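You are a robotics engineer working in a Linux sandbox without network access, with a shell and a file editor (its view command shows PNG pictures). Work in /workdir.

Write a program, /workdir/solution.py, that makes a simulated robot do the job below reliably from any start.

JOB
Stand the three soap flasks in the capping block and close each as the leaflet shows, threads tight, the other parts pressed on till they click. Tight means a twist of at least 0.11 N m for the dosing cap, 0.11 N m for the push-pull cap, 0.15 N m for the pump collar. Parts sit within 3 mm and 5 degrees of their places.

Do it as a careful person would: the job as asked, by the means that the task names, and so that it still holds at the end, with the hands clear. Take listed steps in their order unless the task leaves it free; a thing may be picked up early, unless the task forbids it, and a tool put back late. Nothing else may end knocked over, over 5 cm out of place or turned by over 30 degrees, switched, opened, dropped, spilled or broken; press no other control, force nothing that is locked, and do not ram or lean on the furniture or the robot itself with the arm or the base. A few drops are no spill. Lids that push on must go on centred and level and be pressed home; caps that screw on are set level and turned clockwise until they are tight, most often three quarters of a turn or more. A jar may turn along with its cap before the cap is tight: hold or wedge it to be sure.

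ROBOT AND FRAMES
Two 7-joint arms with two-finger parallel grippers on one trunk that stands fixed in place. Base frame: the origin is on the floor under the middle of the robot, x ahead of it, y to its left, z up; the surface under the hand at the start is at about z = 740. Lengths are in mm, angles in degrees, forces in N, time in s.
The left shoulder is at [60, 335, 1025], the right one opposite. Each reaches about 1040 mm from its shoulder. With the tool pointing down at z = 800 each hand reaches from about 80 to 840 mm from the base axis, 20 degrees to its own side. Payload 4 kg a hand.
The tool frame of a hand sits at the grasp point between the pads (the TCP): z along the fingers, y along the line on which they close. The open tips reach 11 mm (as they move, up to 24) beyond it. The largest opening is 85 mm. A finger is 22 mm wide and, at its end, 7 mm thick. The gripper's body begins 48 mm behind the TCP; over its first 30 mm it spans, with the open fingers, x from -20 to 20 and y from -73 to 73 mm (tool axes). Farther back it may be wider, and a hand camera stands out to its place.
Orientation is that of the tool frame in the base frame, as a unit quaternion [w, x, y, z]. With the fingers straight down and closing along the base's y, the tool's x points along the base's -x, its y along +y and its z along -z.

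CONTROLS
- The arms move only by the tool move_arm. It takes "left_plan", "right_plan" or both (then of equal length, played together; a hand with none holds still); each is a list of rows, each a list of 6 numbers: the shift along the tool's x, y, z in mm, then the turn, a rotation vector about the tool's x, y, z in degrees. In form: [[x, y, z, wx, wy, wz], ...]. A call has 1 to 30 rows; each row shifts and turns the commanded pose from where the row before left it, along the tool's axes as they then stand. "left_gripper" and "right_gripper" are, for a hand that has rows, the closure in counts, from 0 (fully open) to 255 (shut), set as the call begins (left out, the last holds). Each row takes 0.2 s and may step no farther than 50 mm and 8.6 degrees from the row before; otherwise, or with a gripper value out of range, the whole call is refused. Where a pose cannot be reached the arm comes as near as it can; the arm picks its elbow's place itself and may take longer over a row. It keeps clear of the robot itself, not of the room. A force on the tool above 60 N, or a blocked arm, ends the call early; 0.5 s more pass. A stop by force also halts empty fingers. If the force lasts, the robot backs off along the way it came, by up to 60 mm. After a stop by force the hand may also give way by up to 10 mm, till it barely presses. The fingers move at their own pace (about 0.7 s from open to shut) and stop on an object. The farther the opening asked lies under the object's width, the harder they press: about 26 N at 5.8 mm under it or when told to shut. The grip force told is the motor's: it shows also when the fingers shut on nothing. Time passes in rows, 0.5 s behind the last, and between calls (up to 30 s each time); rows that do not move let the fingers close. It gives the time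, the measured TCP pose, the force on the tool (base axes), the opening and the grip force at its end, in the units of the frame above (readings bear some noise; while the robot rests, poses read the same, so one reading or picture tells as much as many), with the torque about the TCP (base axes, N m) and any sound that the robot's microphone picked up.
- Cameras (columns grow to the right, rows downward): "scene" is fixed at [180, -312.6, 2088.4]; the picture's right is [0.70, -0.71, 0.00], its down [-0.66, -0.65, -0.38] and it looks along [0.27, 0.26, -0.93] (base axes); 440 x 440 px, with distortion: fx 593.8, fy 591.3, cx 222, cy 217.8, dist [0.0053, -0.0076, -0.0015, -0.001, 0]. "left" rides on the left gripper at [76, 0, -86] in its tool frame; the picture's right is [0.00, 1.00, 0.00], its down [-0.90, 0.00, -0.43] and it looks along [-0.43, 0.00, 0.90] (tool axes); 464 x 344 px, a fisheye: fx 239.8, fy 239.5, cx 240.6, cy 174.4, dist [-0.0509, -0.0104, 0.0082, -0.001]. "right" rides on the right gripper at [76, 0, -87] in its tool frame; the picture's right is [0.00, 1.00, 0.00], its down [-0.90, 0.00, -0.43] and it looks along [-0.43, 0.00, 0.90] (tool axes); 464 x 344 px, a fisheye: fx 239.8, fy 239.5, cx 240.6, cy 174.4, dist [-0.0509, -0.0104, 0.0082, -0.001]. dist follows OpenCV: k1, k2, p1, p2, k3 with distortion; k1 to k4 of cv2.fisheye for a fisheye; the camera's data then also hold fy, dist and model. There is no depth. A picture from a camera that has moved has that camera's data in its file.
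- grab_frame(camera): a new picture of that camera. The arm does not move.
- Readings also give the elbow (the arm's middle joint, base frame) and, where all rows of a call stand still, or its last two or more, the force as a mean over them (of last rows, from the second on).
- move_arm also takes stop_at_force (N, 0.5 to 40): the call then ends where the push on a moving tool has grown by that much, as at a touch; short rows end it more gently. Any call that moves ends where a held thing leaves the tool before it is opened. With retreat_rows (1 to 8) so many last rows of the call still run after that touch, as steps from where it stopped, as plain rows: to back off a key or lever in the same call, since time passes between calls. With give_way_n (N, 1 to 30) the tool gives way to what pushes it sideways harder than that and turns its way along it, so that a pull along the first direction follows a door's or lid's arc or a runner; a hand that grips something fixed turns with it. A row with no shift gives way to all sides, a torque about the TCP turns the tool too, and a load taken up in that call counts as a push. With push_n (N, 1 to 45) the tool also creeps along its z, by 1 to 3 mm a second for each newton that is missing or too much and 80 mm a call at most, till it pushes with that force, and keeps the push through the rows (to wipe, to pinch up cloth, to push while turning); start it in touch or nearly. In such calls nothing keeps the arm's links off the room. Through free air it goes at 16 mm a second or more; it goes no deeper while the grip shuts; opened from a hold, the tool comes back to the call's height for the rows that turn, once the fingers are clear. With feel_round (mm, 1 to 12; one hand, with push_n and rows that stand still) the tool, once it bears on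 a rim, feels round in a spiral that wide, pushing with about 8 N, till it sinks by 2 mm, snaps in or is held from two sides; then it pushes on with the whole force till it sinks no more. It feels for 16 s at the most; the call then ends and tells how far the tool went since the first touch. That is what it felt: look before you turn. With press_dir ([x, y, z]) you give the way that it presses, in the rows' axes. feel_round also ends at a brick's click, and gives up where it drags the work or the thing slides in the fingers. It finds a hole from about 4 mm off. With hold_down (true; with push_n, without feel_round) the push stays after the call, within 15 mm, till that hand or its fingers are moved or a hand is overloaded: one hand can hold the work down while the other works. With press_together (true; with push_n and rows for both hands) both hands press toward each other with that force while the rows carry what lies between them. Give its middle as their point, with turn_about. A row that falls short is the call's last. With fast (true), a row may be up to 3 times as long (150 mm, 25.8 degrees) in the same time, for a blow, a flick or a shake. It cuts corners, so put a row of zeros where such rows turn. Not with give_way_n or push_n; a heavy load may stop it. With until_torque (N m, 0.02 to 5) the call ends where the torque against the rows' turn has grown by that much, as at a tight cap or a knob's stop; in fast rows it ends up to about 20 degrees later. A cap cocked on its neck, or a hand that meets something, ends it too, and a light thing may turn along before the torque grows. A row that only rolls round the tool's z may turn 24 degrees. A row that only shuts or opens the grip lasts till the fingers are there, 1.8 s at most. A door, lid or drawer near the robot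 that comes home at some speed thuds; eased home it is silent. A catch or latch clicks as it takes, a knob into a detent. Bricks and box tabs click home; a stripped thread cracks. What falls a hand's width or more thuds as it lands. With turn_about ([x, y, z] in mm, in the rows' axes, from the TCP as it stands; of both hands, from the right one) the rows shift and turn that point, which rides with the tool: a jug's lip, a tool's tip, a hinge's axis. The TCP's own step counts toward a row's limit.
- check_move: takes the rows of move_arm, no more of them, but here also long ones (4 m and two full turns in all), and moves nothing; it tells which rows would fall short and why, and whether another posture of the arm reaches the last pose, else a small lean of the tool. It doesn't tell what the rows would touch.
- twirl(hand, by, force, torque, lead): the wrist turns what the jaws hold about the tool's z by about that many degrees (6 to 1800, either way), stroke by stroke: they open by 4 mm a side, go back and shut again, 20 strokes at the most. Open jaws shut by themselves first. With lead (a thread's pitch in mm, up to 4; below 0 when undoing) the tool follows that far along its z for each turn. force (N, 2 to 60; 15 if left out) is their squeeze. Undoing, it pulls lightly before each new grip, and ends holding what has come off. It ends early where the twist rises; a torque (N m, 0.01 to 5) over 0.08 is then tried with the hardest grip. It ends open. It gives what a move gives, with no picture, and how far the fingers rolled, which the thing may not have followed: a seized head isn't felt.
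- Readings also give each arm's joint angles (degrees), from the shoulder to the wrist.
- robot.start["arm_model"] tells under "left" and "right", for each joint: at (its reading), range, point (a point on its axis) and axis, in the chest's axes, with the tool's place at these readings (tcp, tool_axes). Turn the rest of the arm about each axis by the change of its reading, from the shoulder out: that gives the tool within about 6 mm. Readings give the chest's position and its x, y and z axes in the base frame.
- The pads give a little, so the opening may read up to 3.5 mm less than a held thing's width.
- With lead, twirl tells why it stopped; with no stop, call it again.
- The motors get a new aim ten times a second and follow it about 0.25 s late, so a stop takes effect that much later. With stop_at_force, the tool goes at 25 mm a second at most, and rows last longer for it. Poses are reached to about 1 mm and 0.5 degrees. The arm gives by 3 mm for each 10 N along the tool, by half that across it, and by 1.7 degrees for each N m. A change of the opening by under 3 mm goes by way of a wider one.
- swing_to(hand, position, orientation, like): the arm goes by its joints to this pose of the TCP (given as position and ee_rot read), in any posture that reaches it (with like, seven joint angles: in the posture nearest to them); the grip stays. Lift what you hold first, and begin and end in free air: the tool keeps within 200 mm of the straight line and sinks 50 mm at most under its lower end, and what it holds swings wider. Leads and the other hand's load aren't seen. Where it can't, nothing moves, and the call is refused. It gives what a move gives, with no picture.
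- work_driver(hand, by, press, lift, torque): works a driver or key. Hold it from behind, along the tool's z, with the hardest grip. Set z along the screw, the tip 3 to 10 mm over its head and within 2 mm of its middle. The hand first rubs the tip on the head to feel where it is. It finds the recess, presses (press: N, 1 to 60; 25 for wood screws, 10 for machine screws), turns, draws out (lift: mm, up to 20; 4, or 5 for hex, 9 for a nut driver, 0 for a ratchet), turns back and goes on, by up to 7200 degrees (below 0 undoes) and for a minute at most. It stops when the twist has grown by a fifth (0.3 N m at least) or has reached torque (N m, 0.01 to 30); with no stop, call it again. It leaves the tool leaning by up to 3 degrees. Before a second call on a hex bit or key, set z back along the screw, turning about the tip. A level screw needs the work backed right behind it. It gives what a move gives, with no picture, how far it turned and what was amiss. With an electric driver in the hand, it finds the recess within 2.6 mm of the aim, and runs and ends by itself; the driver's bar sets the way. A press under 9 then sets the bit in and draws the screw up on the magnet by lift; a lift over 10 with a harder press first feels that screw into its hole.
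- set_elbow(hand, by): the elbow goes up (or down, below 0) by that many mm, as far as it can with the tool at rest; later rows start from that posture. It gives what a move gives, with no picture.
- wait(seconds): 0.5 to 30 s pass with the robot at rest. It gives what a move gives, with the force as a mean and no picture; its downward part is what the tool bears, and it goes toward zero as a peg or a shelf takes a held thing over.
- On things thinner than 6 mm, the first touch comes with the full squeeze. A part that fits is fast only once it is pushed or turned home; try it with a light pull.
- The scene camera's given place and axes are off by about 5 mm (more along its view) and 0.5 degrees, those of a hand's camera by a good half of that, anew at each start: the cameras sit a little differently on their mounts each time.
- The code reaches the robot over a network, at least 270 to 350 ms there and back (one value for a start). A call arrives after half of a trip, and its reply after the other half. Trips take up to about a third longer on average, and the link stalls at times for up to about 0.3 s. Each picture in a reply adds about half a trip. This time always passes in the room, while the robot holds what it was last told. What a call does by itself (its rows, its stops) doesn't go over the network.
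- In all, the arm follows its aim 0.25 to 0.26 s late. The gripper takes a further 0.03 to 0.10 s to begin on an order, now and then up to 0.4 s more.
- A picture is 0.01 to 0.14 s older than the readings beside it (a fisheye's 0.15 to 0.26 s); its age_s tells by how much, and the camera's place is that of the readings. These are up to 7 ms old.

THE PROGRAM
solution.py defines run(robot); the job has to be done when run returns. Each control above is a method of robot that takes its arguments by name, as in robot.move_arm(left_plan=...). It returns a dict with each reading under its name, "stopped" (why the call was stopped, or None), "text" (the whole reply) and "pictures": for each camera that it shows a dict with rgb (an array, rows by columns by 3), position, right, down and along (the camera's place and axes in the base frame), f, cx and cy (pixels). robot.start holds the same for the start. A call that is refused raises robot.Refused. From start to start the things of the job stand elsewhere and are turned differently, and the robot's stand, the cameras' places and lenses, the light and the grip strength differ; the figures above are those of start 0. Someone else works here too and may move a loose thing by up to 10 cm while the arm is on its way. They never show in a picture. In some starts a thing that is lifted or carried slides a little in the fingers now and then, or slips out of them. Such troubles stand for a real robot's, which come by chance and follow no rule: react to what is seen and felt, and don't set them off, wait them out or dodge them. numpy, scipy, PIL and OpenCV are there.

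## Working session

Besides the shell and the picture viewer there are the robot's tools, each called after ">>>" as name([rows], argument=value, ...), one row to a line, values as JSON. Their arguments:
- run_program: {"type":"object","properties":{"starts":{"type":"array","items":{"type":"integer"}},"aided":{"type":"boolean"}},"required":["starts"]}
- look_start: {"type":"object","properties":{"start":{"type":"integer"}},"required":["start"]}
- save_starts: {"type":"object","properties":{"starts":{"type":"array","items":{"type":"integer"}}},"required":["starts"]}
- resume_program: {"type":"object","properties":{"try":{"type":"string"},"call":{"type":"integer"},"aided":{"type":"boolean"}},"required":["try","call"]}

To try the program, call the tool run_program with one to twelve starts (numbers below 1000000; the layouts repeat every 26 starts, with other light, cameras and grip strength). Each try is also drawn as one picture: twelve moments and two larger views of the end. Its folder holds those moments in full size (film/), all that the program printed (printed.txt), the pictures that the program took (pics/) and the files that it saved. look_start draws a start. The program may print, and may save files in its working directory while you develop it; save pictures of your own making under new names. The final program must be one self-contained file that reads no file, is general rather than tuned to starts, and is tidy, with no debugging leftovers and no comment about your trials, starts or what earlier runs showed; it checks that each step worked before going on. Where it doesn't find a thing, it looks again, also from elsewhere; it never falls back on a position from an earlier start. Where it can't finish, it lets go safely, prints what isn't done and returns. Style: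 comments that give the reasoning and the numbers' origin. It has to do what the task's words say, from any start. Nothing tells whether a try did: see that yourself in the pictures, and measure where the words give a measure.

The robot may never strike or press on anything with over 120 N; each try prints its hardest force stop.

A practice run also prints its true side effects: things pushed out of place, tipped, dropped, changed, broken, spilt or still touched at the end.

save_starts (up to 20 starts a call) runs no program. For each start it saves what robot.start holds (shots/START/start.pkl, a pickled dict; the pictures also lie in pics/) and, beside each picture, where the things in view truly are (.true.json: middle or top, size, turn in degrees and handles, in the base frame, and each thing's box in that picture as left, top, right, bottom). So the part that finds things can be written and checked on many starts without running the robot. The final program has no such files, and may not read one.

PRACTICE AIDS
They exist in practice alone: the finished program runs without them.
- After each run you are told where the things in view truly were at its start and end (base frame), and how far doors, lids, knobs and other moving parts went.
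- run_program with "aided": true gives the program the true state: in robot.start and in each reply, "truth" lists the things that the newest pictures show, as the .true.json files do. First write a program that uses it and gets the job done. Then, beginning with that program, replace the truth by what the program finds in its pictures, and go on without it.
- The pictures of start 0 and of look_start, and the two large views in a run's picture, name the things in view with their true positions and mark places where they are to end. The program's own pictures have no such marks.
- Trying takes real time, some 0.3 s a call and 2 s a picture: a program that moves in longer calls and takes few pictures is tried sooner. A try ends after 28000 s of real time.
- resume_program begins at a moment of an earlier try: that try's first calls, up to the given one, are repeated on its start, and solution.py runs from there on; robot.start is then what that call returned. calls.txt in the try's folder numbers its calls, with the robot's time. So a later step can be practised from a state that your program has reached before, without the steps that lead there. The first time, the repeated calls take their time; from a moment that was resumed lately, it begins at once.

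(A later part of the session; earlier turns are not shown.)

```bash
cd /workdir; ls; wc -l src/*; cat dev/build.sh; cat src/a_head.py src/b_things.py
```

```text
dev
pics
runs
shots
solution.py
src
start0
    64 src/a_head.py
   151 src/b_things.py
   332 src/c_vision.py
   324 src/d_scene.py
   213 src/e_arm.py
   365 src/f_plan.py
   497 src/g_job.py
  1946 total
#!/bin/bash
# build.sh [dev files...]
cd /workdir; cat src/?_*.py > solution.py
for f in "$@"; do cat dev/$f.py >> solution.py; done
python -c "compile(open('solution.py').read(),'s','exec')" && wc -l solution.py
"""Stand three soap flasks in the capping block and close them as the leaflet shows.

Lengths are in mm, angles in degrees, forces in N, torques in N m.
"""
from functools import lru_cache
from itertools import permutations, product, takewhile

import cv2
import numpy as np
from scipy.spatial.transform import Rotation

# ---------------------------------------------------------------- geometry

UP = np.array([0.0, 0.0, 1.0])
EYE = np.eye(3)
DOWN = np.diag([-1.0, 1.0, -1.0])  # fingers down, closing along the base's y


def turn(vector):
    """Rotation matrix of a rotation vector in degrees."""
    return cv2.Rodrigues(np.radians(np.array(vector, float)))[0]


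def turn_vector(R):
    return Rotation.from_matrix(R).as_rotvec(degrees=True)


def yawed(angle):
    return turn([0, 0, angle])


def tool(yaw, lean=0.0):
    """Hand pointing down. With yaw 0 its camera is on the robot's side; lean > 0 lifts the camera."""
    return yawed(yaw) @ turn([0, lean, 0]) @ DOWN


def unit(v):
    return v / (np.sqrt(np.einsum('...i,...i', v, v))[..., None] + 1e-12)


def wrap(angle):
    return (np.asarray(angle) + 180) % 360 - 180


def heading(v):
    return float(np.degrees(np.arctan2(v[1], v[0])))


def angle_between(a, b):
    return float(np.degrees(np.arccos(np.clip(unit(a) @ unit(b), -1, 1))))


def ramp(x, zero, one):
    return np.clip((x - zero) / (one - zero), 0, 1)


def corners(low, high):
    return np.array([[x, y, z] for x in (low[0], high[0]) for y in (low[1], high[1]) for z in (low[2], high[2])], float)


def box_distance(X, low, high):
    gaps = [np.maximum(a - X[..., i], X[..., i] - b) for i, (a, b) in enumerate(zip(low, high))]
    return np.sqrt(sum(np.maximum(gap, 0) ** 2 for gap in gaps)) + np.minimum(np.maximum.reduce(gaps), 0)


# ---------------------------------------------------------------- the things

TABLE = 740.0  # height of the bench top, from the task


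class Shape:
    """A solid as a union of convex pieces. Its origin is the middle of its base, z is its axis."""

    def __init__(self, colour, pieces, under=()):
        self.colour = colour
        self.upper = pieces  # while it stands, the pieces under these are shaded, clear or in a holder
        self.pieces = [*pieces, *under]
        self.points = np.vstack(self.pieces)
        self.bounds = self.points.min(0), self.points.max(0)
        self.piece_bounds = [(piece.min(0), piece.max(0)) for piece in self.pieces]
        self.height = self.points[:, 2].max()
        self.heart = UP * (np.vstack(pieces)[:, 2].min() + self.height) / 2
        self.radius = np.hypot(self.points[:, 0], self.points[:, 1]).max()
        self.girth = self.points[:, 1].max()  # the radius, leaving out a spout


def rings(*sections, at=(0, 0)):
    """Convex piece spanned by circles, each given as (height, radius)."""
    a = np.radians(np.arange(0, 360, 15))
    return np.vstack([np.c_[at[0] + r * np.cos(a), at[1] + r * np.sin(a), np.full(len(a), h)] for h, r in sections])


def ovals(*sections):
    """Convex piece spanned by superellipses, each given as (height, half length, half width, exponent)."""
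    a = np.radians(np.arange(5, 360, 10))
    c, s = np.cos(a), np.sin(a)
    return np.vstack([np.c_[x * np.sign(c) * np.abs(c) ** (2 / n), y * np.sign(s) * np.abs(s) ** (2 / n),
                            np.full(len(a), h)] for h, x, y, n in sections])


def flask_shape(colour, neck):
    body = ovals((10, 26, 16.3, 4.2), (85, 26, 16.8, 4.2), (94, 22.8, 16.8, 3), (103, neck, neck, 2))
    return Shape(colour, [body, rings((103, neck), (120, neck))], [ovals((0, 26, 16.3, 4.2), (10, 26, 16.3, 4.2))])


SPOUT = rings((0, 3), (31.5, 3)) @ turn([0, 90, 0]).T + [0, 0, 19.5]
BORE = rings((18, 7.5))  # the hole in the collar's top
SHAPES = {
    'blue flask': flask_shape('blue', 14.5),
    'green flask': flask_shape('green', 11),
    'pink flask': flask_shape('pink', 11.7),
    'insert': Shape('orange', [rings((0, 10.3), (9, 10.3)), rings((9, 13), (11, 13)), rings((11, 8), (27, 7))]),
    'dosing cap': Shape('red', [rings((0, 17.5), (38, 18), (40, 16))]),
    'push-pull cap': Shape('yellow', [rings((0, 15.3), (16.5, 15.3)), rings((16, 10.5), (21, 10.5)),
                                      rings((21, 4.3), (36, 4.3))]),
    'nozzle': Shape('navy', [rings((0, 8.6), (16.5, 9.2), (18, 7.8))]),
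    'dust cover': Shape('mint', [rings((12, 13.4), (27, 13.4), (29, 12))], [rings((0, 13.8), (12, 13.8))]),
    'collar': Shape('black', [rings((0, 16.5), (16.5, 16.5), (18, 15))]),
    'pump head': Shape('white', [rings((17.5, 12.5), (24, 12.5)), SPOUT], [rings((0, 7.3), (17.5, 7.3))]),
    'pump': Shape('white', [rings((85, 12.5), (87, 12.5)), rings((87, 7), (102, 7)), rings((102, 4), (116, 4))],
                  [rings((0, 2.5), (55, 2.5)), rings((55, 7), (85, 7))]),
    'tube': Shape('black', [rings((0, 10), (88, 10))]),
    'ring': Shape('black', [rings((0, 16.5), (12, 16.5))]),
    'peg': Shape('black', [rings((0, 4), (16, 4))]),
    'board': Shape('wood', [corners((-105, -100, 0), (105, 100, 10))]),
    'block': Shape('block', [corners((-34.7, -126.5, 0), (36.7, 126.5, 36))]),
    'leaflet': Shape('paper', [np.array([[x, y, z] for y in (-210, 210) for x, z in ((6, 0), (146, 265))], float)]),
}
PITCH, POCKET_FLOOR = 84.2, 8.0  # spacing of the block's pockets, and their floor over the bench
ON_BOARD = {'tube': (68, -62, 10), 'peg': (0, -62, 10), 'ring': (-66, 62, 10)}
SHEET = np.array([-0.883, 0, 0.469])  # the leaflet's normal: it leans back by 28 degrees
# Cups have the same outline either way up. For each: two radii between which its closed end is flat, and
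# how uneven that ring may look: twice as much as a flat end does in close views, half as much as a hollow one.
CUPS = {'dosing cap': (4, 15, 0.55), 'nozzle': (3, 7, 0.6), 'dust cover': (3, 12, 0.22), 'collar': (9.5, 14, 0.6)}
FLASKS = ('blue flask', 'green flask', 'pink flask')
PARTS = ('insert', 'dosing cap', 'push-pull cap', 'nozzle', 'dust cover', 'collar', 'pump head')
# The leaflet's steps after the flasks, in its order. For each part: its flask, and the height of its base
# over the flask's base where it stops if it misses, where it rests when set on, and where it ends.
SEATS = {'insert': ('blue flask', 120, 113, 111), 'dosing cap': ('blue flask', 120, 112, 106),
         'push-pull cap': ('green flask', 120, 111, 105), 'nozzle': ('green flask', 141, 138, 128),
         'dust cover': ('green flask', 146, 126, 123), 'pump': ('pink flask', 120, 35, 35),
         'collar': ('pink flask', 122, 113, 107), 'pump head': ('pink flask', 151, 148, 139)}
ORDER = FLASKS + tuple(SEATS)


class Thing:
    def __init__(self, name, p, R=EYE):
        self.name, self.shape = name, SHAPES[name]
        self.p, self.R = np.array(p, float), np.array(R, float)
        self.match = 0.0  # how well its outline agreed with the pictures, 0 to 1

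    def moved(self, p=None, R=None):
        return Thing(self.name, self.p if p is None else p, self.R if R is None else R)

    def nudged(self, change):
        """Shifted by the first three numbers and turned about its middle by the last three."""
        Q, middle = turn(change[3:]), self.middle
        return self.moved(middle + change[:3] + Q @ (self.p - middle), Q @ self.R)

    def at(self, local):
        return np.asarray(local, float) @ self.R.T + self.p

    @property
    def middle(self):
        return self.at([0, 0, self.shape.height / 2])

    @property
    def heart(self):
        """The middle of what shows best."""
        return self.at(self.shape.heart if self.tilt < 45 else self.shape.points.mean(0))

    @property
    def tilt(self):
        return angle_between(self.R[:, 2], UP)

    @property
    def bottom(self):
        return self.at(self.shape.points)[:, 2].min()

    @property
    def top(self):
        return self.at(self.shape.points)[:, 2].max()

    def resting(self, floor):
        return self.moved(self.p + UP * (floor - self.bottom))

    def appearance(self, sight):
        """The colour and the pieces by which it is known at the end of this line of sight."""
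        if self.tilt > 45:
            return self.shape.colour, self.shape.pieces
        if self.name == 'collar' and unit(sight) @ self.R[:, 2] < -0.8 and np.linalg.norm(sight) < 220:
            return 'bore', [BORE]  # from close above, its glossy top is as grey as the bench
        return self.shape.colour, self.shape.upper

    def distance(self, X):
        """Signed distance of the points X from the thing's hull."""
        L, shape = (X - self.p) @ self.R, self.shape
        if self.name == 'leaflet':
            # Its foot plate and prop fill the space behind it.
            return np.maximum(box_distance(L, (0, -210, 0), (193, 210, 265)), L @ SHEET)
        if self.name == 'block':
            solid = np.minimum(box_distance(L, *shape.bounds), box_distance(L, (-14, -150, 0), (14, 150, 8)))
            L = L - np.clip(np.round(L[..., 1:2] / PITCH), -1, 1) * [0, PITCH, 0]
            return np.maximum(solid, -box_distance(L, (-17.7, -27, POCKET_FLOOR), (17.7, 27, 200)))
        if self.name == 'board':
            return box_distance(L, *shape.bounds)
        nearest, r = np.inf, np.hypot(L[..., 0], L[..., 1])
        for low, high in shape.piece_bounds:
            if abs(low[0] + high[1]) < 0.01:  # a round piece
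                piece = box_distance(np.stack([r, L[..., 2]], -1), (-high[0], low[2]), (high[0], high[2]))
            else:
                piece = box_distance(L, low, high)
            nearest = np.minimum(nearest, piece)
        return nearest
```

```bash
cd /workdir; cat src/e_arm.py src/f_plan.py
```

```text
# ---------------------------------------------------------------- the arms

class Trouble(Exception):
    """A step did not go as planned."""


def surface(low, high, spacing):
    """Points spread over the faces of a box."""
    grid = np.meshgrid(*[np.linspace(a, b, int(np.ceil((b - a) / spacing)) + 1) for a, b in zip(low, high)])
    X = np.stack(grid, -1).reshape(-1, 3)
    return X[box_distance(X, low, high) > -0.01]


# Motor, linkage, connector, camera and sensor module in the tool frame, from the task and from pictures.
PALM = np.vstack([rings(*[(z, 38) for z in range(-165, -84, 16)])] + [surface(low, high, 12) for low, high in (
    ((-20, -73, -85), (20, 73, -45)), ((-55, -20, -123), (-38, 20, -85)),
    ((38, -16, -118), (98, 16, -85)), ((35, -47, -175), (80, 47, -135)))])
UPPER_ARM, FOREARM, HAND = 420.8, 314.4, 309.7  # shoulder to elbow to wrist to TCP, from the arm model
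FARTHEST = 720  # shoulder to wrist; this leaves the elbow bent by 23 degrees, clear of the stretched pose
TRUNK = 220  # the wrist stays this far ahead of the trunk's axis
NEAREST_WALL = 500  # taken for the side walls till the block is found: the robot stands up to 100 mm off the middle
SAG = 12  # how far a held thing may have slid down in the fingers unnoticed
CAMERA = np.array([76.0, 0.0, -86.0])
STILL = [0.0] * 6


@lru_cache(None)
def finger_points(opening):
    return np.vstack([surface(low, high, 5.5) for low, high in finger_boxes(opening)])


def euler(R):
    """The angles about z, y and z that make up R."""
    return np.degrees([np.arctan2(R[1, 2], R[0, 2]), np.arccos(np.clip(R[2, 2], -1, 1)), np.arctan2(R[2, 1], -R[2, 0])])


def hand_for(held, thing):
    """Pose of the hand that puts the held thing, given in the tool frame, where `thing` is."""
    R = thing.R @ held.R.T
    return thing.p - R @ held.p, R


class Posture:
    def __init__(self, q, elbow, p, R):
        self.q, self.elbow, self.p, self.R = q, elbow, p, R
        self.wrist = p - HAND * R[:, 2]

    def spheres(self, opening, held=None):
        """Centres and radii that cover the forearm, the hand and what it holds."""
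        links = np.vstack([np.linspace(self.elbow, self.wrist, 7), np.linspace(self.wrist, self.p - 170 * self.R[:, 2], 4)])
        parts = [(finger_points(round(opening)), 0), (PALM, 6)]  # the palm's boxes are rough, hence their margin
        if held is not None:
            low, high = held.shape.bounds
            X = held.at(surface(low * [1, 1, 0], high, 12))
            parts += [(X, 0), (X - SAG * self.R[2], 0)]
        return (np.vstack([X @ self.R.T + self.p for X, _ in parts] + [links]),
                np.concatenate([np.full(len(X), radius) for X, radius in parts + [(links, 58)]]))


class Arm:
    """One arm: its kinematics, its readings, its moves and its camera."""

    def __init__(self, robot, name):
        self.robot, self.name, self.side = robot, name, 1 if name == 'left' else -1
        model, chest = robot.start['arm_model'][name], np.array(robot.start['chest position'])
        self.zero, self.limits = np.array(model['at']), np.array(model['range'])
        self.pivots, self.axes = chest + model['point'], unit(np.array(model['axis']))
        self.tcp, self.tool_axes = chest + model['tcp'], np.array(model['tool_axes']).T
        self.shoulder = np.r_[self.pivots[0, :2], self.pivots[1, 2]]
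        self.camera = None
        self.held = None  # the thing between the fingers, in the tool frame
        self.parked = False
        self.shunned = []  # joint angles at which, or on the way to which, something went wrong
        self.read(robot.start)
        self.aim = self.p, self.R  # the commanded pose, from which rows count

    def chain(self, q):
        """Tool pose, and a point on each joint's axis and that axis, at the joint angles q."""
        R, shift, points, axes = EYE, np.zeros(3), [], []
        for pivot, axis, angle in zip(self.pivots, self.axes, q - self.zero):
            points.append(R @ pivot + shift)
            axes.append(R @ axis)
            R = R @ turn(axis * angle)
            shift = points[-1] - R @ pivot
        return R @ self.tcp + shift, R @ self.tool_axes, np.array(points), np.array(axes)

    def posture_at(self, q):
        p, R, points, _ = self.chain(q)
        return Posture(q, points[3], p, R)

    def posture_for(self, p, R, wall=NEAREST_WALL):
        """An elbow-up posture that reaches the pose, or None. wall: how far out the wall on this arm's side is."""
        wrist = p - HAND * R[:, 2]
        line = wrist - self.shoulder
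        span = np.linalg.norm(line)
        if not 280 < span < FARTHEST or wrist[0] < TRUNK:
            return None
        line /= span
        bend = np.degrees(np.arccos((span ** 2 - UPPER_ARM ** 2 - FOREARM ** 2) / (2 * UPPER_ARM * FOREARM)))
        rise = np.arccos((span ** 2 + UPPER_ARM ** 2 - FOREARM ** 2) / (2 * span * UPPER_ARM))
        up = unit(UP - line[2] * line)
        for swivel in (10, 25, -5, 40, -20):
            out = turn(line * self.side * swivel) @ up
            upper, hinge = np.cos(rise) * line + np.sin(rise) * out, np.cross(out, line)
            elbow, frame = self.shoulder + UPPER_ARM * upper, np.array([np.cross(hinge, upper), hinge, upper]).T
            q = np.r_[euler(frame), bend, euler((frame @ turn([0, bend, 0])).T @ R * [-1, -1, 1])]
            q *= [-self.side, 1, self.side, 1, self.side, 1, self.side]
            if abs(q[4]) > 100:  # the wrist bends the other way instead of twisting so far
                q[4:] = wrap(q[4:] * [1, -1, 1] + [180, 0, 180])
            # Shoulder and wrist stay well off their straight poses, where the joints next to them would spin.
            if (self.side * elbow[1] < wall - 90 and q[1] > 6 and abs(q[5]) > 15 and abs(q[2]) < 100
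                    and np.all(q > self.limits[:, 0] + 6) and np.all(q < self.limits[:, 1] - 6)):
                return Posture(q, elbow, p, R)
        return None

    def exact(self, posture):
        """The joint angles corrected for the small offsets between the links, which posture_for leaves out."""
        q = posture.q
        for _ in range(3):
            p, R, points, axes = self.chain(q)
            J = np.vstack([np.cross(axes, p - points).T, HAND * axes.T])
            error = np.r_[posture.p - p, HAND * np.radians(turn_vector(posture.R @ R.T))]
            q = q + np.degrees(J.T @ np.linalg.solve(J @ J.T + 4 * np.eye(6), error))
        return q

    def read(self, reply):
        self.p, self.q, self.force, self.torque = (
            np.array(reply[f'{self.name}_{key}'], float) for key in ('position', 'joint angles', 'contact_force', 'wrist_torque'))
        self.R = Rotation.from_quat(np.roll(reply[f'{self.name}_ee_rot'], -1)).as_matrix()
        self.opening = reply[f'{self.name}_gripper_width']
        self.stopped, self.heard = reply['stopped'], str(reply.get('heard', ''))

    def call(self, control, **arguments):
        """Every move goes through here, so that a held thing is missed as soon as it slips."""
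        opening = self.opening
        self.read(getattr(self.robot, control)(**arguments))
        self.parked = False
        if self.stopped:
            self.aim = self.p, self.R
        if self.held is None:
            return
        # The thinnest thing is gripped at 14 mm, so fingers that are nearly shut are empty.
        if self.opening < 3 or 'left the tool' in str(self.stopped):
            name, self.held = self.held.name, None
            raise Trouble(f'the {name} slipped out of the fingers')
        if abs(self.opening - opening) > 3:
            raise Trouble(f'the {self.held.name} slid so far that the fingers hold it by another part')

    def swing(self, posture, halvings=2):
        """Go by the joints; this ends more exactly than rows do. A refused swing is tried in two halves."""
        aim, self.aim, q = self.aim, (posture.p, posture.R), self.exact(posture)
        try:
            self.call('swing_to', hand=self.name, position=posture.p.tolist(), like=q.tolist(),
                      orientation=np.roll(Rotation.from_matrix(posture.R).as_quat(), 1).tolist())
        except self.robot.Refused as refusal:
            self.aim = aim
            if not halvings:
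                raise Trouble(f'the robot refused a swing ({refusal})')
            self.swing(self.posture_at((self.q + q) / 2), halvings - 1)
            self.swing(posture, halvings - 1)
        if self.stopped or np.linalg.norm(self.force) > 15:
            self.aim = self.p, self.R
            raise Trouble('the hand has run into something')

    def follow(self, poses, **options):
        """Go through the poses, one row each. Tells whether a guard ended the move early."""
        heard = ''
        for first in range(0, len(poses), 30):
            rows = []
            for p, R in poses[first:first + 30]:
                rows.append(np.r_[(p - self.aim[0]) @ self.aim[1], turn_vector(self.aim[1].T @ R)].tolist())
                self.aim = p, R
            self.call('move_arm', **{f'{self.name}_plan': rows}, **options)
            heard = self.heard = heard + self.heard
            if self.stopped:
                return True
        return False

    def slide(self, *points, step=20.0, **options):
        """Go straight from point to point without turning."""
        poses = [self.aim]
        for p in points:
            count = int(np.linalg.norm(p - poses[-1][0]) / step) + 1
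            poses += [(x, self.aim[1]) for x in np.linspace(poses[-1][0], p, count + 1)[1:]]
        return self.follow(poses[1:], **options)

    def rise(self, height):
        self.slide(self.aim[0] + UP * height)

    def set_opening(self, opening):
        counts = np.interp(opening, [0, 18, 31.9, 58.4, 85], [255, 200, 160, 80, 0])  # measured on the gripper
        self.call('move_arm', **{f'{self.name}_plan': [STILL], f'{self.name}_gripper': int(round(counts))})

    def bear_down(self, depth, force):
        """Go down by up to that depth, till the force has grown by that much; the harder the push, the slower.

        It is all one call of at most 30 rows, since the growth counts from the start of a call.
        """
        return self.slide(self.aim[0] - UP * depth, step=max(2 if force < 10 else 1.2, depth / 29), stop_at_force=force)

    def release(self, opening):
        self.held = None
        self.set_opening(opening)

    def load(self):
        """The held thing in the base frame."""
        return self.held.moved(self.p + self.R @ self.held.p, self.R @ self.held.R)

    def look(self):
        picture = self.robot.grab_frame(camera=self.name)['pictures'][self.name]
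        self.camera = self.camera or Camera(picture)
        return View(self.camera, picture, self.p, self.R, self.opening)

# ---------------------------------------------------------------- planning

# Width between the pads, and the band of heights over the thing's base that has this width.
GRIPS = {'insert': (15.5, 11, 27), 'dosing cap': (36, 0, 38), 'push-pull cap': (30.5, 0, 17), 'nozzle': (18, 0, 17),
         'dust cover': (28, 0, 27), 'pump': (14, 87, 102), 'collar': (32.5, 0, 17), 'pump head': (26, 12, 24),
         **{name: (34, 56, 85) for name in FLASKS}}  # a flask gripped lower would meet the palm with its neck
LEANS = (0, 12, 24, 36, 46, 56, 72, 90, 108, 130)  # between the fingers and the thing's axis
LIFTS = {'pump': 100}  # its dip tube has to leave the holder
SAFE = 20  # clearance wanted on the way through the air


def spins(name):
    """The turns about its axis that leave a thing looking the same."""
    return (0, 180) if name in FLASKS else (0,) if name == 'pump head' else range(0, 360, 15)


def too_flat(fingers, thing):
    """Whether a hand with its fingers this way leans too far: beyond 58 degrees, its connector meets the bench."""
    return -fingers[2] < np.cos(np.radians(58 if thing.p[2] < TABLE + 100 else 75))


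def holds(thing):
    """The ways to grip the thing, as (turn about its axis, width, lower and upper end of the band)."""
    width, low, high = GRIPS[thing.name]
    if thing.name in FLASKS:
        return (0, width, low, high), (90, 52, low, high)
    if thing.name == 'pump head' and thing.tilt > 45:  # its spout is in the way at the disc, so by the stem
        return [(side, 14.6, 0, 14) for side in (73, 107, 253, 287)]
    if thing.name == 'pump head':  # the spout has to pass between the fingers
        return [(angle + end, width, low, high) for angle in (0, -25, 25, -50, 50) for end in (0, 180)]
    if thing.name == 'insert' and thing.tilt > 100:  # its spout is too near the bench, so by the flange
        return (0, 26, 3, 17),
    return (0, width, low, high),


def grasp(name, hold, lean, rests):
    """The thing in the tool frame, gripped so that the pads cover as much of the band as they can.

    rests: pairs of a pose of the thing and the height that the fingers have to stay over there.
    """
    side, width, low, high = hold
    R, reach = tool(side, lean), UP * tip_reach(width)
    out, height = (axis.ravel() for axis in np.mgrid[-26:26.1, low - 10:high + 12])
    tips = np.outer(out, yawed(side)[:, 0]) + np.outer(height, UP)
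    fingers = (np.vstack([corners(*box) for box in finger_boxes(width)]) - reach) @ R.T
    allowed = np.ones(len(tips), bool)
    for thing, floor in rests:
        allowed &= thing.at(tips)[:, 2] + (fingers @ thing.R[2]).min() >= floor
    if low > 10:  # a flange lies under the band
        allowed &= height + (corners((-11, 0, -14), (11, 0, 0)) @ R[2]).min() >= low + 1.5
    if name == 'pump head':
        # The spout, and the rim of the disc if that is not what is gripped, are 3 mm thick about these lines.
        lines = np.vstack([np.linspace([10, 0, 19.5], [32, 0, 19.5], 8)] + [rings((19.5, 9.5))] * (low == 0))
        lines = (lines - tips[:, None]) @ R + reach
        allowed &= np.min([box_distance(lines, *box).min(1) for box in finger_boxes(width)], 0) > 4
    band = (np.outer(np.arange(low + 0.5, high), UP) - tips[:, None]) @ R
    covered = (np.abs(band[..., 0]) < 10) & (band[..., 2] < 0) & (band[..., 2] > -36)
    length = covered.sum(1)
    off_middle = np.abs(np.sum(band[..., 0] * covered, 1)) / np.maximum(length, 1)
    score = np.where(allowed & (length >= 4), np.minimum(length, 26) - 0.3 * off_middle + 0.02 * height, 0)
    best = np.argmax(score)
    if score[best] <= 0:
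        return None, 0
    return Thing(name, reach - tips[best] @ R, R.T), length[best]


def headroom(held, thing):
    """How far the hand has to rise from its grasp till the fingertips are 25 mm over the thing."""
    p, R = hand_for(held, thing)
    return thing.top + 25 - (p[2] + 23 * R[2, 2] - 11 * abs(R[2, 0]))


class Choice:
    """A posture for gripping a thing, with the opening that there is room for and the posture above it."""

    def __init__(self, cost, thing, posture, above, opening):
        self.cost, self.thing, self.posture, self.above, self.opening = cost, thing, posture, above, opening
< truncated lines 292-335 >
....5, 4), (2, 10)) if width else ((0, 0),):  # gap between each pad and the thing
                room = self.room(posture, width + 2 * gap, [thing.name])
                total = cost + extra + 2 * max(8 - room, 0)
                if room > 1 and (not best or total < best.cost):
                    best = Choice(total, thing, posture, above, width + 2 * gap)
        return best

    def transfer(self, thing, goals, lift, rock=0):
        """The best grasp that takes the thing to one of the goals, given as (cost, thing), or None.

        rock: by how much the pads may be askew to the thing, which they then tip as they close.
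        """
        name, best = thing.name, None
        level = 0 if thing.tilt < 3 or len(spins(name)) < 3 else heading(thing.R[2])  # makes the closing line level
        starts = [(0, thing.moved(R=thing.R @ yawed(level + spin))) for spin in spins(name)]
        if rock:
            starts = [(0, start.nudged(np.r_[0, 0, 0, start.R[:, 0] * angle])) for _, start in starts for angle in (rock, -rock)]
        for lean, sign, hold, higher in product(LEANS, (1, -1), holds(thing), (0, 7)):
            side, width = hold[:2]
            slant = max(abs(goals[0][1].tilt - lean), abs(thing.tilt - lean))
            cost = 0.2 * slant + 2 * (sign < 0) + higher + 0.05 * abs(wrap(2 * side))
            if (best and cost >= best.cost) or (lean == 0 and sign < 0):
                continue
            # The start and the goal in which the hand points down most steeply set the depth of the grasp.
            along = tool(side, sign * lean)[:, 2]
            start, goal = (min(options, key=lambda option: option[1].R[2] @ along)[1] for options in (starts, goals))
            if too_flat(start.R @ along, start) or too_flat(goal.R @ along, goal):
                continue
            margin = 3.5 if thing.tilt < 3 else 2
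            # On its seat, the pump head stands 13 mm over the collar.
            base = goal.bottom - 13 * (name == 'pump head' and goal.bottom > TABLE + 50)
            held, length = grasp(name, hold, sign * lean, [(start, thing.bottom + margin + higher), (goal, base + margin)])
            if held is None:
                continue
            cost += 0.5 * max(12 - length, 0)
            for arm in self.arms:
                pick = self.choose(arm, held, width, starts, arm.q[6], LIFTS.get(name, 0))
                place = pick and self.choose(arm, held, width, goals, pick.posture.q[6], lift)
                if place:
                    total = cost + pick.cost + place.cost + 2 * arm.parked
                    if not best or total < best.cost:
                        best = Plan(total, arm, held, width, pick, place)
        return best

    def to_seat(self, thing):
        """The plan that takes the thing straight to its seat. One that lies or leans is stood up first, if that can be done."""
        seat = self.scene.seat(thing.name)
        if thing.tilt < 4 or thing.name in ('pump', 'pump head'):
            goals = [(0, seat.moved(R=seat.R @ yawed(spin))) for spin in spins(thing.name)]
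            if thing.name == 'pump head' and thing.tilt > 4:  # it may go on askew and be turned there
                goals = [(0.05 * abs(spin), seat.moved(R=seat.R @ yawed(spin))) for spin in range(-180, 180, 20)]
            return self.transfer(thing, goals, self.scene.entry(thing.name) + 30)
        return None

    def aside(self, thing):
        """The plan that stands the thing in a free place, or else lays it there so that it can be stood up."""
        stand, lie = self.stand_goals(thing), self.lie_goals(thing)
        if thing.name == 'pump':
            return self.transfer(thing, lie, 30) if thing.tilt > 30 else None
        if thing.tilt < 30:
            return self.transfer(thing, stand, 30) or self.transfer(thing, stand, 30, rock=14)
        if 100 < thing.tilt < 135:
            # The hand cannot turn it all the way, but from 20 degrees off, half of what would topple it, it rights itself.
            stand = [(cost, goal.moved(R=goal.R @ turn([0, off, 0])).resting(TABLE)) for cost, goal in stand for off in (20, -20)]
        return self.transfer(thing, stand, 30) or self.transfer(thing, lie, 30)

    def touch(self, thing, off_middle=np.zeros(3)):
        """The plan that sets the shut fingertips on the thing's top."""
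        plans = []
        top = thing.middle + off_middle + UP * (thing.shape.girth if 45 < thing.tilt < 135 else thing.shape.height / 2)
        poses = [(0, Thing(thing.name, top - UP * thing.shape.height, yawed(yaw))) for yaw in range(0, 360, 15)]
        for lean, arm in product((0, 12, -12, 24, -24, 36, 46), self.arms):
            R = tool(0, lean)
            edge = np.array([-11 * np.sign(round(R[2, 0], 3)), 0, tip_reach(0)])  # the tips' lowest edge
            held = Thing(thing.name, edge - thing.shape.height * R[2], R.T)
            choice = self.choose(arm, held, 0, poses, arm.q[6], 0)
            if choice:
                plans.append(Plan(choice.cost + 0.3 * abs(lean) + 4 * arm.parked, arm, held, 0, choice, None))
        if not plans:
            raise Trouble(f'there is no room to touch the {thing.name}')
        return min(plans, key=lambda plan: plan.cost)

    def way_out(self, thing):
        """The shift over its floor, 40 mm at most, that gives the fingers the most room on two sides of the thing."""
        others, floor, width = self.scene.screens(thing), self.scene.floor(thing.middle), 2 * thing.shape.girth + 6
        body = thing.at(thing.shape.points[::3])
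        body[:, 2] = np.maximum(body[:, 2], floor + 5)
        fingers = np.vstack([surface(*box, 11) for box in finger_boxes(width)]) - UP * tip_reach(width)
        hands = np.array([fingers @ (self.scene['block'].R @ tool(yaw)).T for yaw in range(0, 180, 15)])
        hands += np.r_[thing.middle[:2], floor + 4]

        def distance(X):
            return np.min([other.distance(X) for other in others] + [self.scene.wall_distance(X)], 0)

        options, least = [], min(distance(body).min(), 1) - 0.5
        for angle in range(0, 360, 15):
            for length in range(2, 41):
                shift = yawed(angle) @ [length, 0, 0]
                if distance(body + shift).min() < least or self.scene.floor(thing.middle + 1.2 * shift) != floor:
                    break
                options.append((0.1 * length - min(distance(hands + shift).min(1).max(), 10), shift))
        if not options:
            raise Trouble(f'the {thing.name} is stuck where it cannot be gripped')
        return min(options, key=lambda option: option[0])[1]

    def hemmed_in(self):
        """Rehearse the steps; returns the first part near the block that would be hard to grip when its turn comes."""
        future = Planner(self.scene.copy(), self.arms)
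        for name in ORDER:
            if name in self.scene.mounted:
                continue
            if name in PARTS and self.scene['block'].distance(self.scene[name].middle) < 120:
                plan = future.to_seat(self.scene[name])
                if not plan or plan.pick.cost + 0.2 * angle_between(plan.pick.posture.R[:, 2], -UP) > 14:
                    return name
            future.scene.things[name] = future.scene.seat(name)
            future.scene.mounted.append(name)
        return None

    def arcs(self, arm, held, width, cap):
        """Turns of the hand about the cap's axis, 8 degrees apart and clockwise, each with the number that may follow."""
        postures, stack = [], self.scene.stack(cap)
        for i in range(45):
            p, R = hand_for(held, cap.moved(R=yawed(-8 * i) @ cap.R))
            posture = self.posture(arm, p + UP * headroom(held, cap), R) and self.posture(arm, p, R)
            postures.append(posture if posture and self.room(posture, width + 12, stack) > 4 else None)
        counts = []
        for first in range(45):
            run = list(takewhile(bool, postures[first:] + postures[:first]))
            steps = [abs(b.q[6] - a.q[6]) < 40 for a, b in zip(run, run[1:])]  # the last joint cannot pass its end
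            counts.append(len(list(takewhile(bool, steps))))
        return postures, counts

    def strokes(self, cap):
        """The arm, the grasp and the first posture for the longest strokes on a cap, and their rows."""
        width, options = GRIPS[cap.name][0], []
        for lean, arm in product((0, 12, 24, 36), self.arms):
            held, _ = grasp(cap.name, (0, *GRIPS[cap.name]), lean, [(cap, cap.p[2] + 3.5)])
            postures, counts = self.arcs(arm, held, width, cap)
            first = int(np.argmax(counts))
            rows = min(counts[first] - 3, 24)  # three rows are kept back for the last tightening
            if rows >= 3:
                first = (first + (counts[first] - 3 - rows) // 2) % 45
                options.append((100 / rows + 0.15 * lean + 2 * arm.parked, arm, held, postures[first], rows))
        if not options:
            raise Trouble(f'there is no room to turn the {cap.name}')
        return min(options, key=lambda option: option[0])[1:]

    def free_spots(self, thing, count=3):
        """Places on the bench within easy reach of both arms, with room for the fingers all round."""
        grid = np.array([[x, y, TABLE + 8] for x in range(400, 561, 20) for y in range(-140, 221, 20)], float)
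        room = np.min([other.distance(grid) for other in self.scene.others(thing.name)], 0)
        need = 45 + thing.shape.height / 2
        cost = np.maximum(need - room, 0) + 0.03 * np.linalg.norm(grid - thing.p, axis=1) + 0.04 * np.abs(grid[:, 0] - 470)
        spots = []
        for _ in range(count):
            best = np.argmin(cost)
            spots.append((0.3 * cost[best], np.r_[grid[best, :2], TABLE]))
            cost[np.linalg.norm(grid - grid[best], axis=1) < 70] = np.inf
        return spots

    def stand_goals(self, thing):
        if thing.name == 'pump':  # it stands only in its holder
            return [(0, thing.moved(self.scene['tube'].p + 3 * UP, yawed(yaw))) for yaw in range(0, 360, 20)]
        # A pump head is best stood with its spout to the robot, as it is to end.
        return [(cost + 0.05 * abs(yaw - 180) * (thing.name == 'pump head'), thing.moved(p, yawed(yaw)))
                for cost, p in self.free_spots(thing) for yaw in range(0, 360, 20)]

    def lie_goals(self, thing):
        """Lying with its top to the robot, from where a hand that leans back can stand it up."""
        attitudes = LYING[thing.name] if thing.name == 'pump head' else [(90, LYING[thing.name][0][1] + end) for end in (0, 180)]
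        poses = [(cost + 0.1 * abs(yaw - 180), p, yawed(yaw) @ turn([0, tilt, 0]) @ yawed(roll))
                 for cost, p in self.free_spots(thing) for yaw in range(140, 221, 20) for tilt, roll in attitudes]
        return [(cost, thing.moved(p - R[:, 2] * thing.shape.height / 2, R).resting(TABLE)) for cost, p, R in poses]

    def viewpoint(self, target, direction, distance):
        """An arm and a posture that see the target from about this direction, above the fingers in the picture."""
        options = []
        for arm, yaw, lean in product(self.arms, range(0, 360, 15), (-40, -25, -10, 5, 25, 45)):
            R = tool(yaw, lean)
            sight = R @ unit(np.array([-0.2, 0, 1]))
            posture = self.posture(arm, target - distance * sight - R @ CAMERA, R)
            if posture:
                cost = 0.4 * angle_between(-sight, direction) + self.strain(arm, posture, arm.q[6]) + 6 * arm.parked
                options.append((cost, arm, posture, sight))
        for _, arm, posture, sight in sorted(options, key=lambda option: option[0]):
            line = target - np.outer(np.arange(35, distance, 8), sight)
            if self.room(posture, 85) > SAFE and all(thing.distance(line).min() > 0 for thing in self.scene.others()
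                                                     if thing.distance(target) > 10):
                return arm, posture
        raise Trouble('there is no place to look from')

    def swing_room(self, arm, start, end):
        """By how much a swing between two sets of joint angles keeps the clearance that it should."""
        count = int(np.max(np.abs(end - start) * [3, 3, 2, 2, 1.5, 1.5, 0.7]) / 6) + 2  # steps of about 20 mm
        postures = [arm.posture_at(q) for q in np.linspace(start, end, count)]
        skip = [arm.held.name] if arm.held else []
        rooms = [self.room(posture, arm.opening, skip, arm.held) for posture in postures]
        if arm.held and arm.held.name in FLASKS:  # an open flask must not tip on the way
            tilts = [angle_between(posture.R @ arm.held.R[:, 2], UP) for posture in postures]
            if max(tilts) > max(tilts[0], tilts[-1]) + 15:
                return -5
        # Close to its ends a swing cannot have more room than they have.
        steps = np.arange(count)
        return np.min(rooms - np.minimum(SAFE, np.minimum(rooms[0] + 2 * steps, rooms[-1] + 2 * steps[::-1]) - 2))

    def raised(self, arm, p, R, height):
        """The pose lifted to that height, and drawn towards the shoulder as far as the arm needs."""
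        inward = unit((arm.shoulder - p) * [1, 1, 0])
        postures = (self.posture(arm, np.r_[p[:2], height] + back * inward, R) for back in (0, 25, 50, 100, 150))
        return next(filter(None, postures), None) if height > p[2] + 10 else None

    def route(self, arm, goal):
        """Postures that lead to the goal clear of everything: as low as may be, so that nothing can fall far."""
        known = {}

        def room(start, end):
            if (start, end) not in known:
                known[start, end] = self.swing_room(arm, arm.exact(start) if start else arm.q, arm.exact(end))
            return known[start, end]

        def routes():
            yield [goal]
            for height in range(860, 1150, 40):
                up, over = self.raised(arm, arm.p, arm.R, height), self.raised(arm, goal.p, goal.R, height)
                yield from ([*vias, goal] for vias in ([up], [over], [up, over]) if all(vias))
            for height, ends in product((960, 1040, 1120), (False, True)):
                up, over = self.raised(arm, arm.p, arm.R, height), self.raised(arm, goal.p, goal.R, height)
                near = self.posture(arm, np.array([450, (arm.p[1] + goal.p[1]) / 2, height]), goal.R if ends else arm.R)
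                yield [*filter(None, (up, near, over)), goal]

        best = -12, None  # a route with less than half of the wanted clearance will not do
        for route in routes():
            least = 0
            for start, end in zip([None] + route, route):
                least = min(least, room(start, end))
                if least <= best[0]:
                    break
            if least >= 0:
                return route
            best = max(best, (least, route), key=lambda option: option[0])
        if best[1] is None:
            raise Trouble('there is no clear way for the arm')
        return best[1]
```

```bash
cd /workdir; sed -n 68,128p src/f_plan.py
```

```text
def headroom(held, thing):
    """How far the hand has to rise from its grasp till the fingertips are 25 mm over the thing."""
    p, R = hand_for(held, thing)
    return thing.top + 25 - (p[2] + 23 * R[2, 2] - 11 * abs(R[2, 0]))


class Choice:
    """A posture for gripping a thing, with the opening that there is room for and the posture above it."""

    def __init__(self, cost, thing, posture, above, opening):
        self.cost, self.thing, self.posture, self.above, self.opening = cost, thing, posture, above, opening


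class Plan:
    def __init__(self, cost, arm, held, width, pick, place):
        self.cost, self.arm, self.held, self.width, self.pick, self.place = cost, arm, held, width, pick, place


class Planner:
    def __init__(self, scene, arms):
        self.scene, self.arms = scene, arms

    def posture(self, arm, p, R):
        # Each arm leaves the far side of the bench to the other, which is parked there.
        wall = SIDE_WALL + arm.side * self.scene['block'].p[1]
        return arm.posture_for(p, R, wall) if arm.side * (p[1] - 50) > -250 else None

    def room(self, posture, opening, skip=(), held=None):
        return self.scene.gap(*posture.spheres(opening, held), skip)

    def strain(self, arm, posture, roll):
        """Cost of a posture: a stretched arm, a twisted or back-bent wrist, the last joint's roll to it, and mishaps there."""
        stretch, q = np.linalg.norm(posture.wrist - arm.shoulder) - 660, posture.q
        mishaps = sum(np.abs(q - shunned).max() < 20 for shunned in arm.shunned)
        return 0.08 * max(stretch, 0) + 0.02 * abs(q[4]) + 3 * (q[5] < 0) + 0.015 * abs(q[6] - roll) + 6 * mishaps

    def choose(self, arm, held, width, options, roll, lift):
        """The best way to have the hand on the thing in one of its poses, given as (cost, thing).

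        With a width of 0 the fingers stay shut.
        """
        reachable = []
        for cost, thing in options:
            p, R = hand_for(held, thing)
            if too_flat(R[:, 2], thing) or abs(R[2, 1]) > 0.28:  # one finger may be lower than the other by 16 degrees
                continue
            posture = self.posture(arm, p, R)
            above = posture and self.posture(arm, p + UP * max(headroom(held, thing), lift), R)
            if above and abs(above.q[6] - posture.q[6]) < 90:
                reachable.append((cost + self.strain(arm, above, roll) + 15 * abs(R[2, 1]), thing, posture, above))
        best = None
        for cost, thing, posture, above in sorted(reachable, key=lambda option: option[0]):
            if best and cost >= best.cost:
                break
            for gap, extra in ((7, 0), (3.5, 4), (2, 10)) if width else ((0, 0),):  # gap between each pad and the thing
                room = self.room(posture, width + 2 * gap, [thing.name])
                total = cost + extra + 2 * max(8 - room, 0)
                if room > 1 and (not best or total < best.cost):
                    best = Choice(total, thing, posture, above, width + 2 * gap)
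        return best
```

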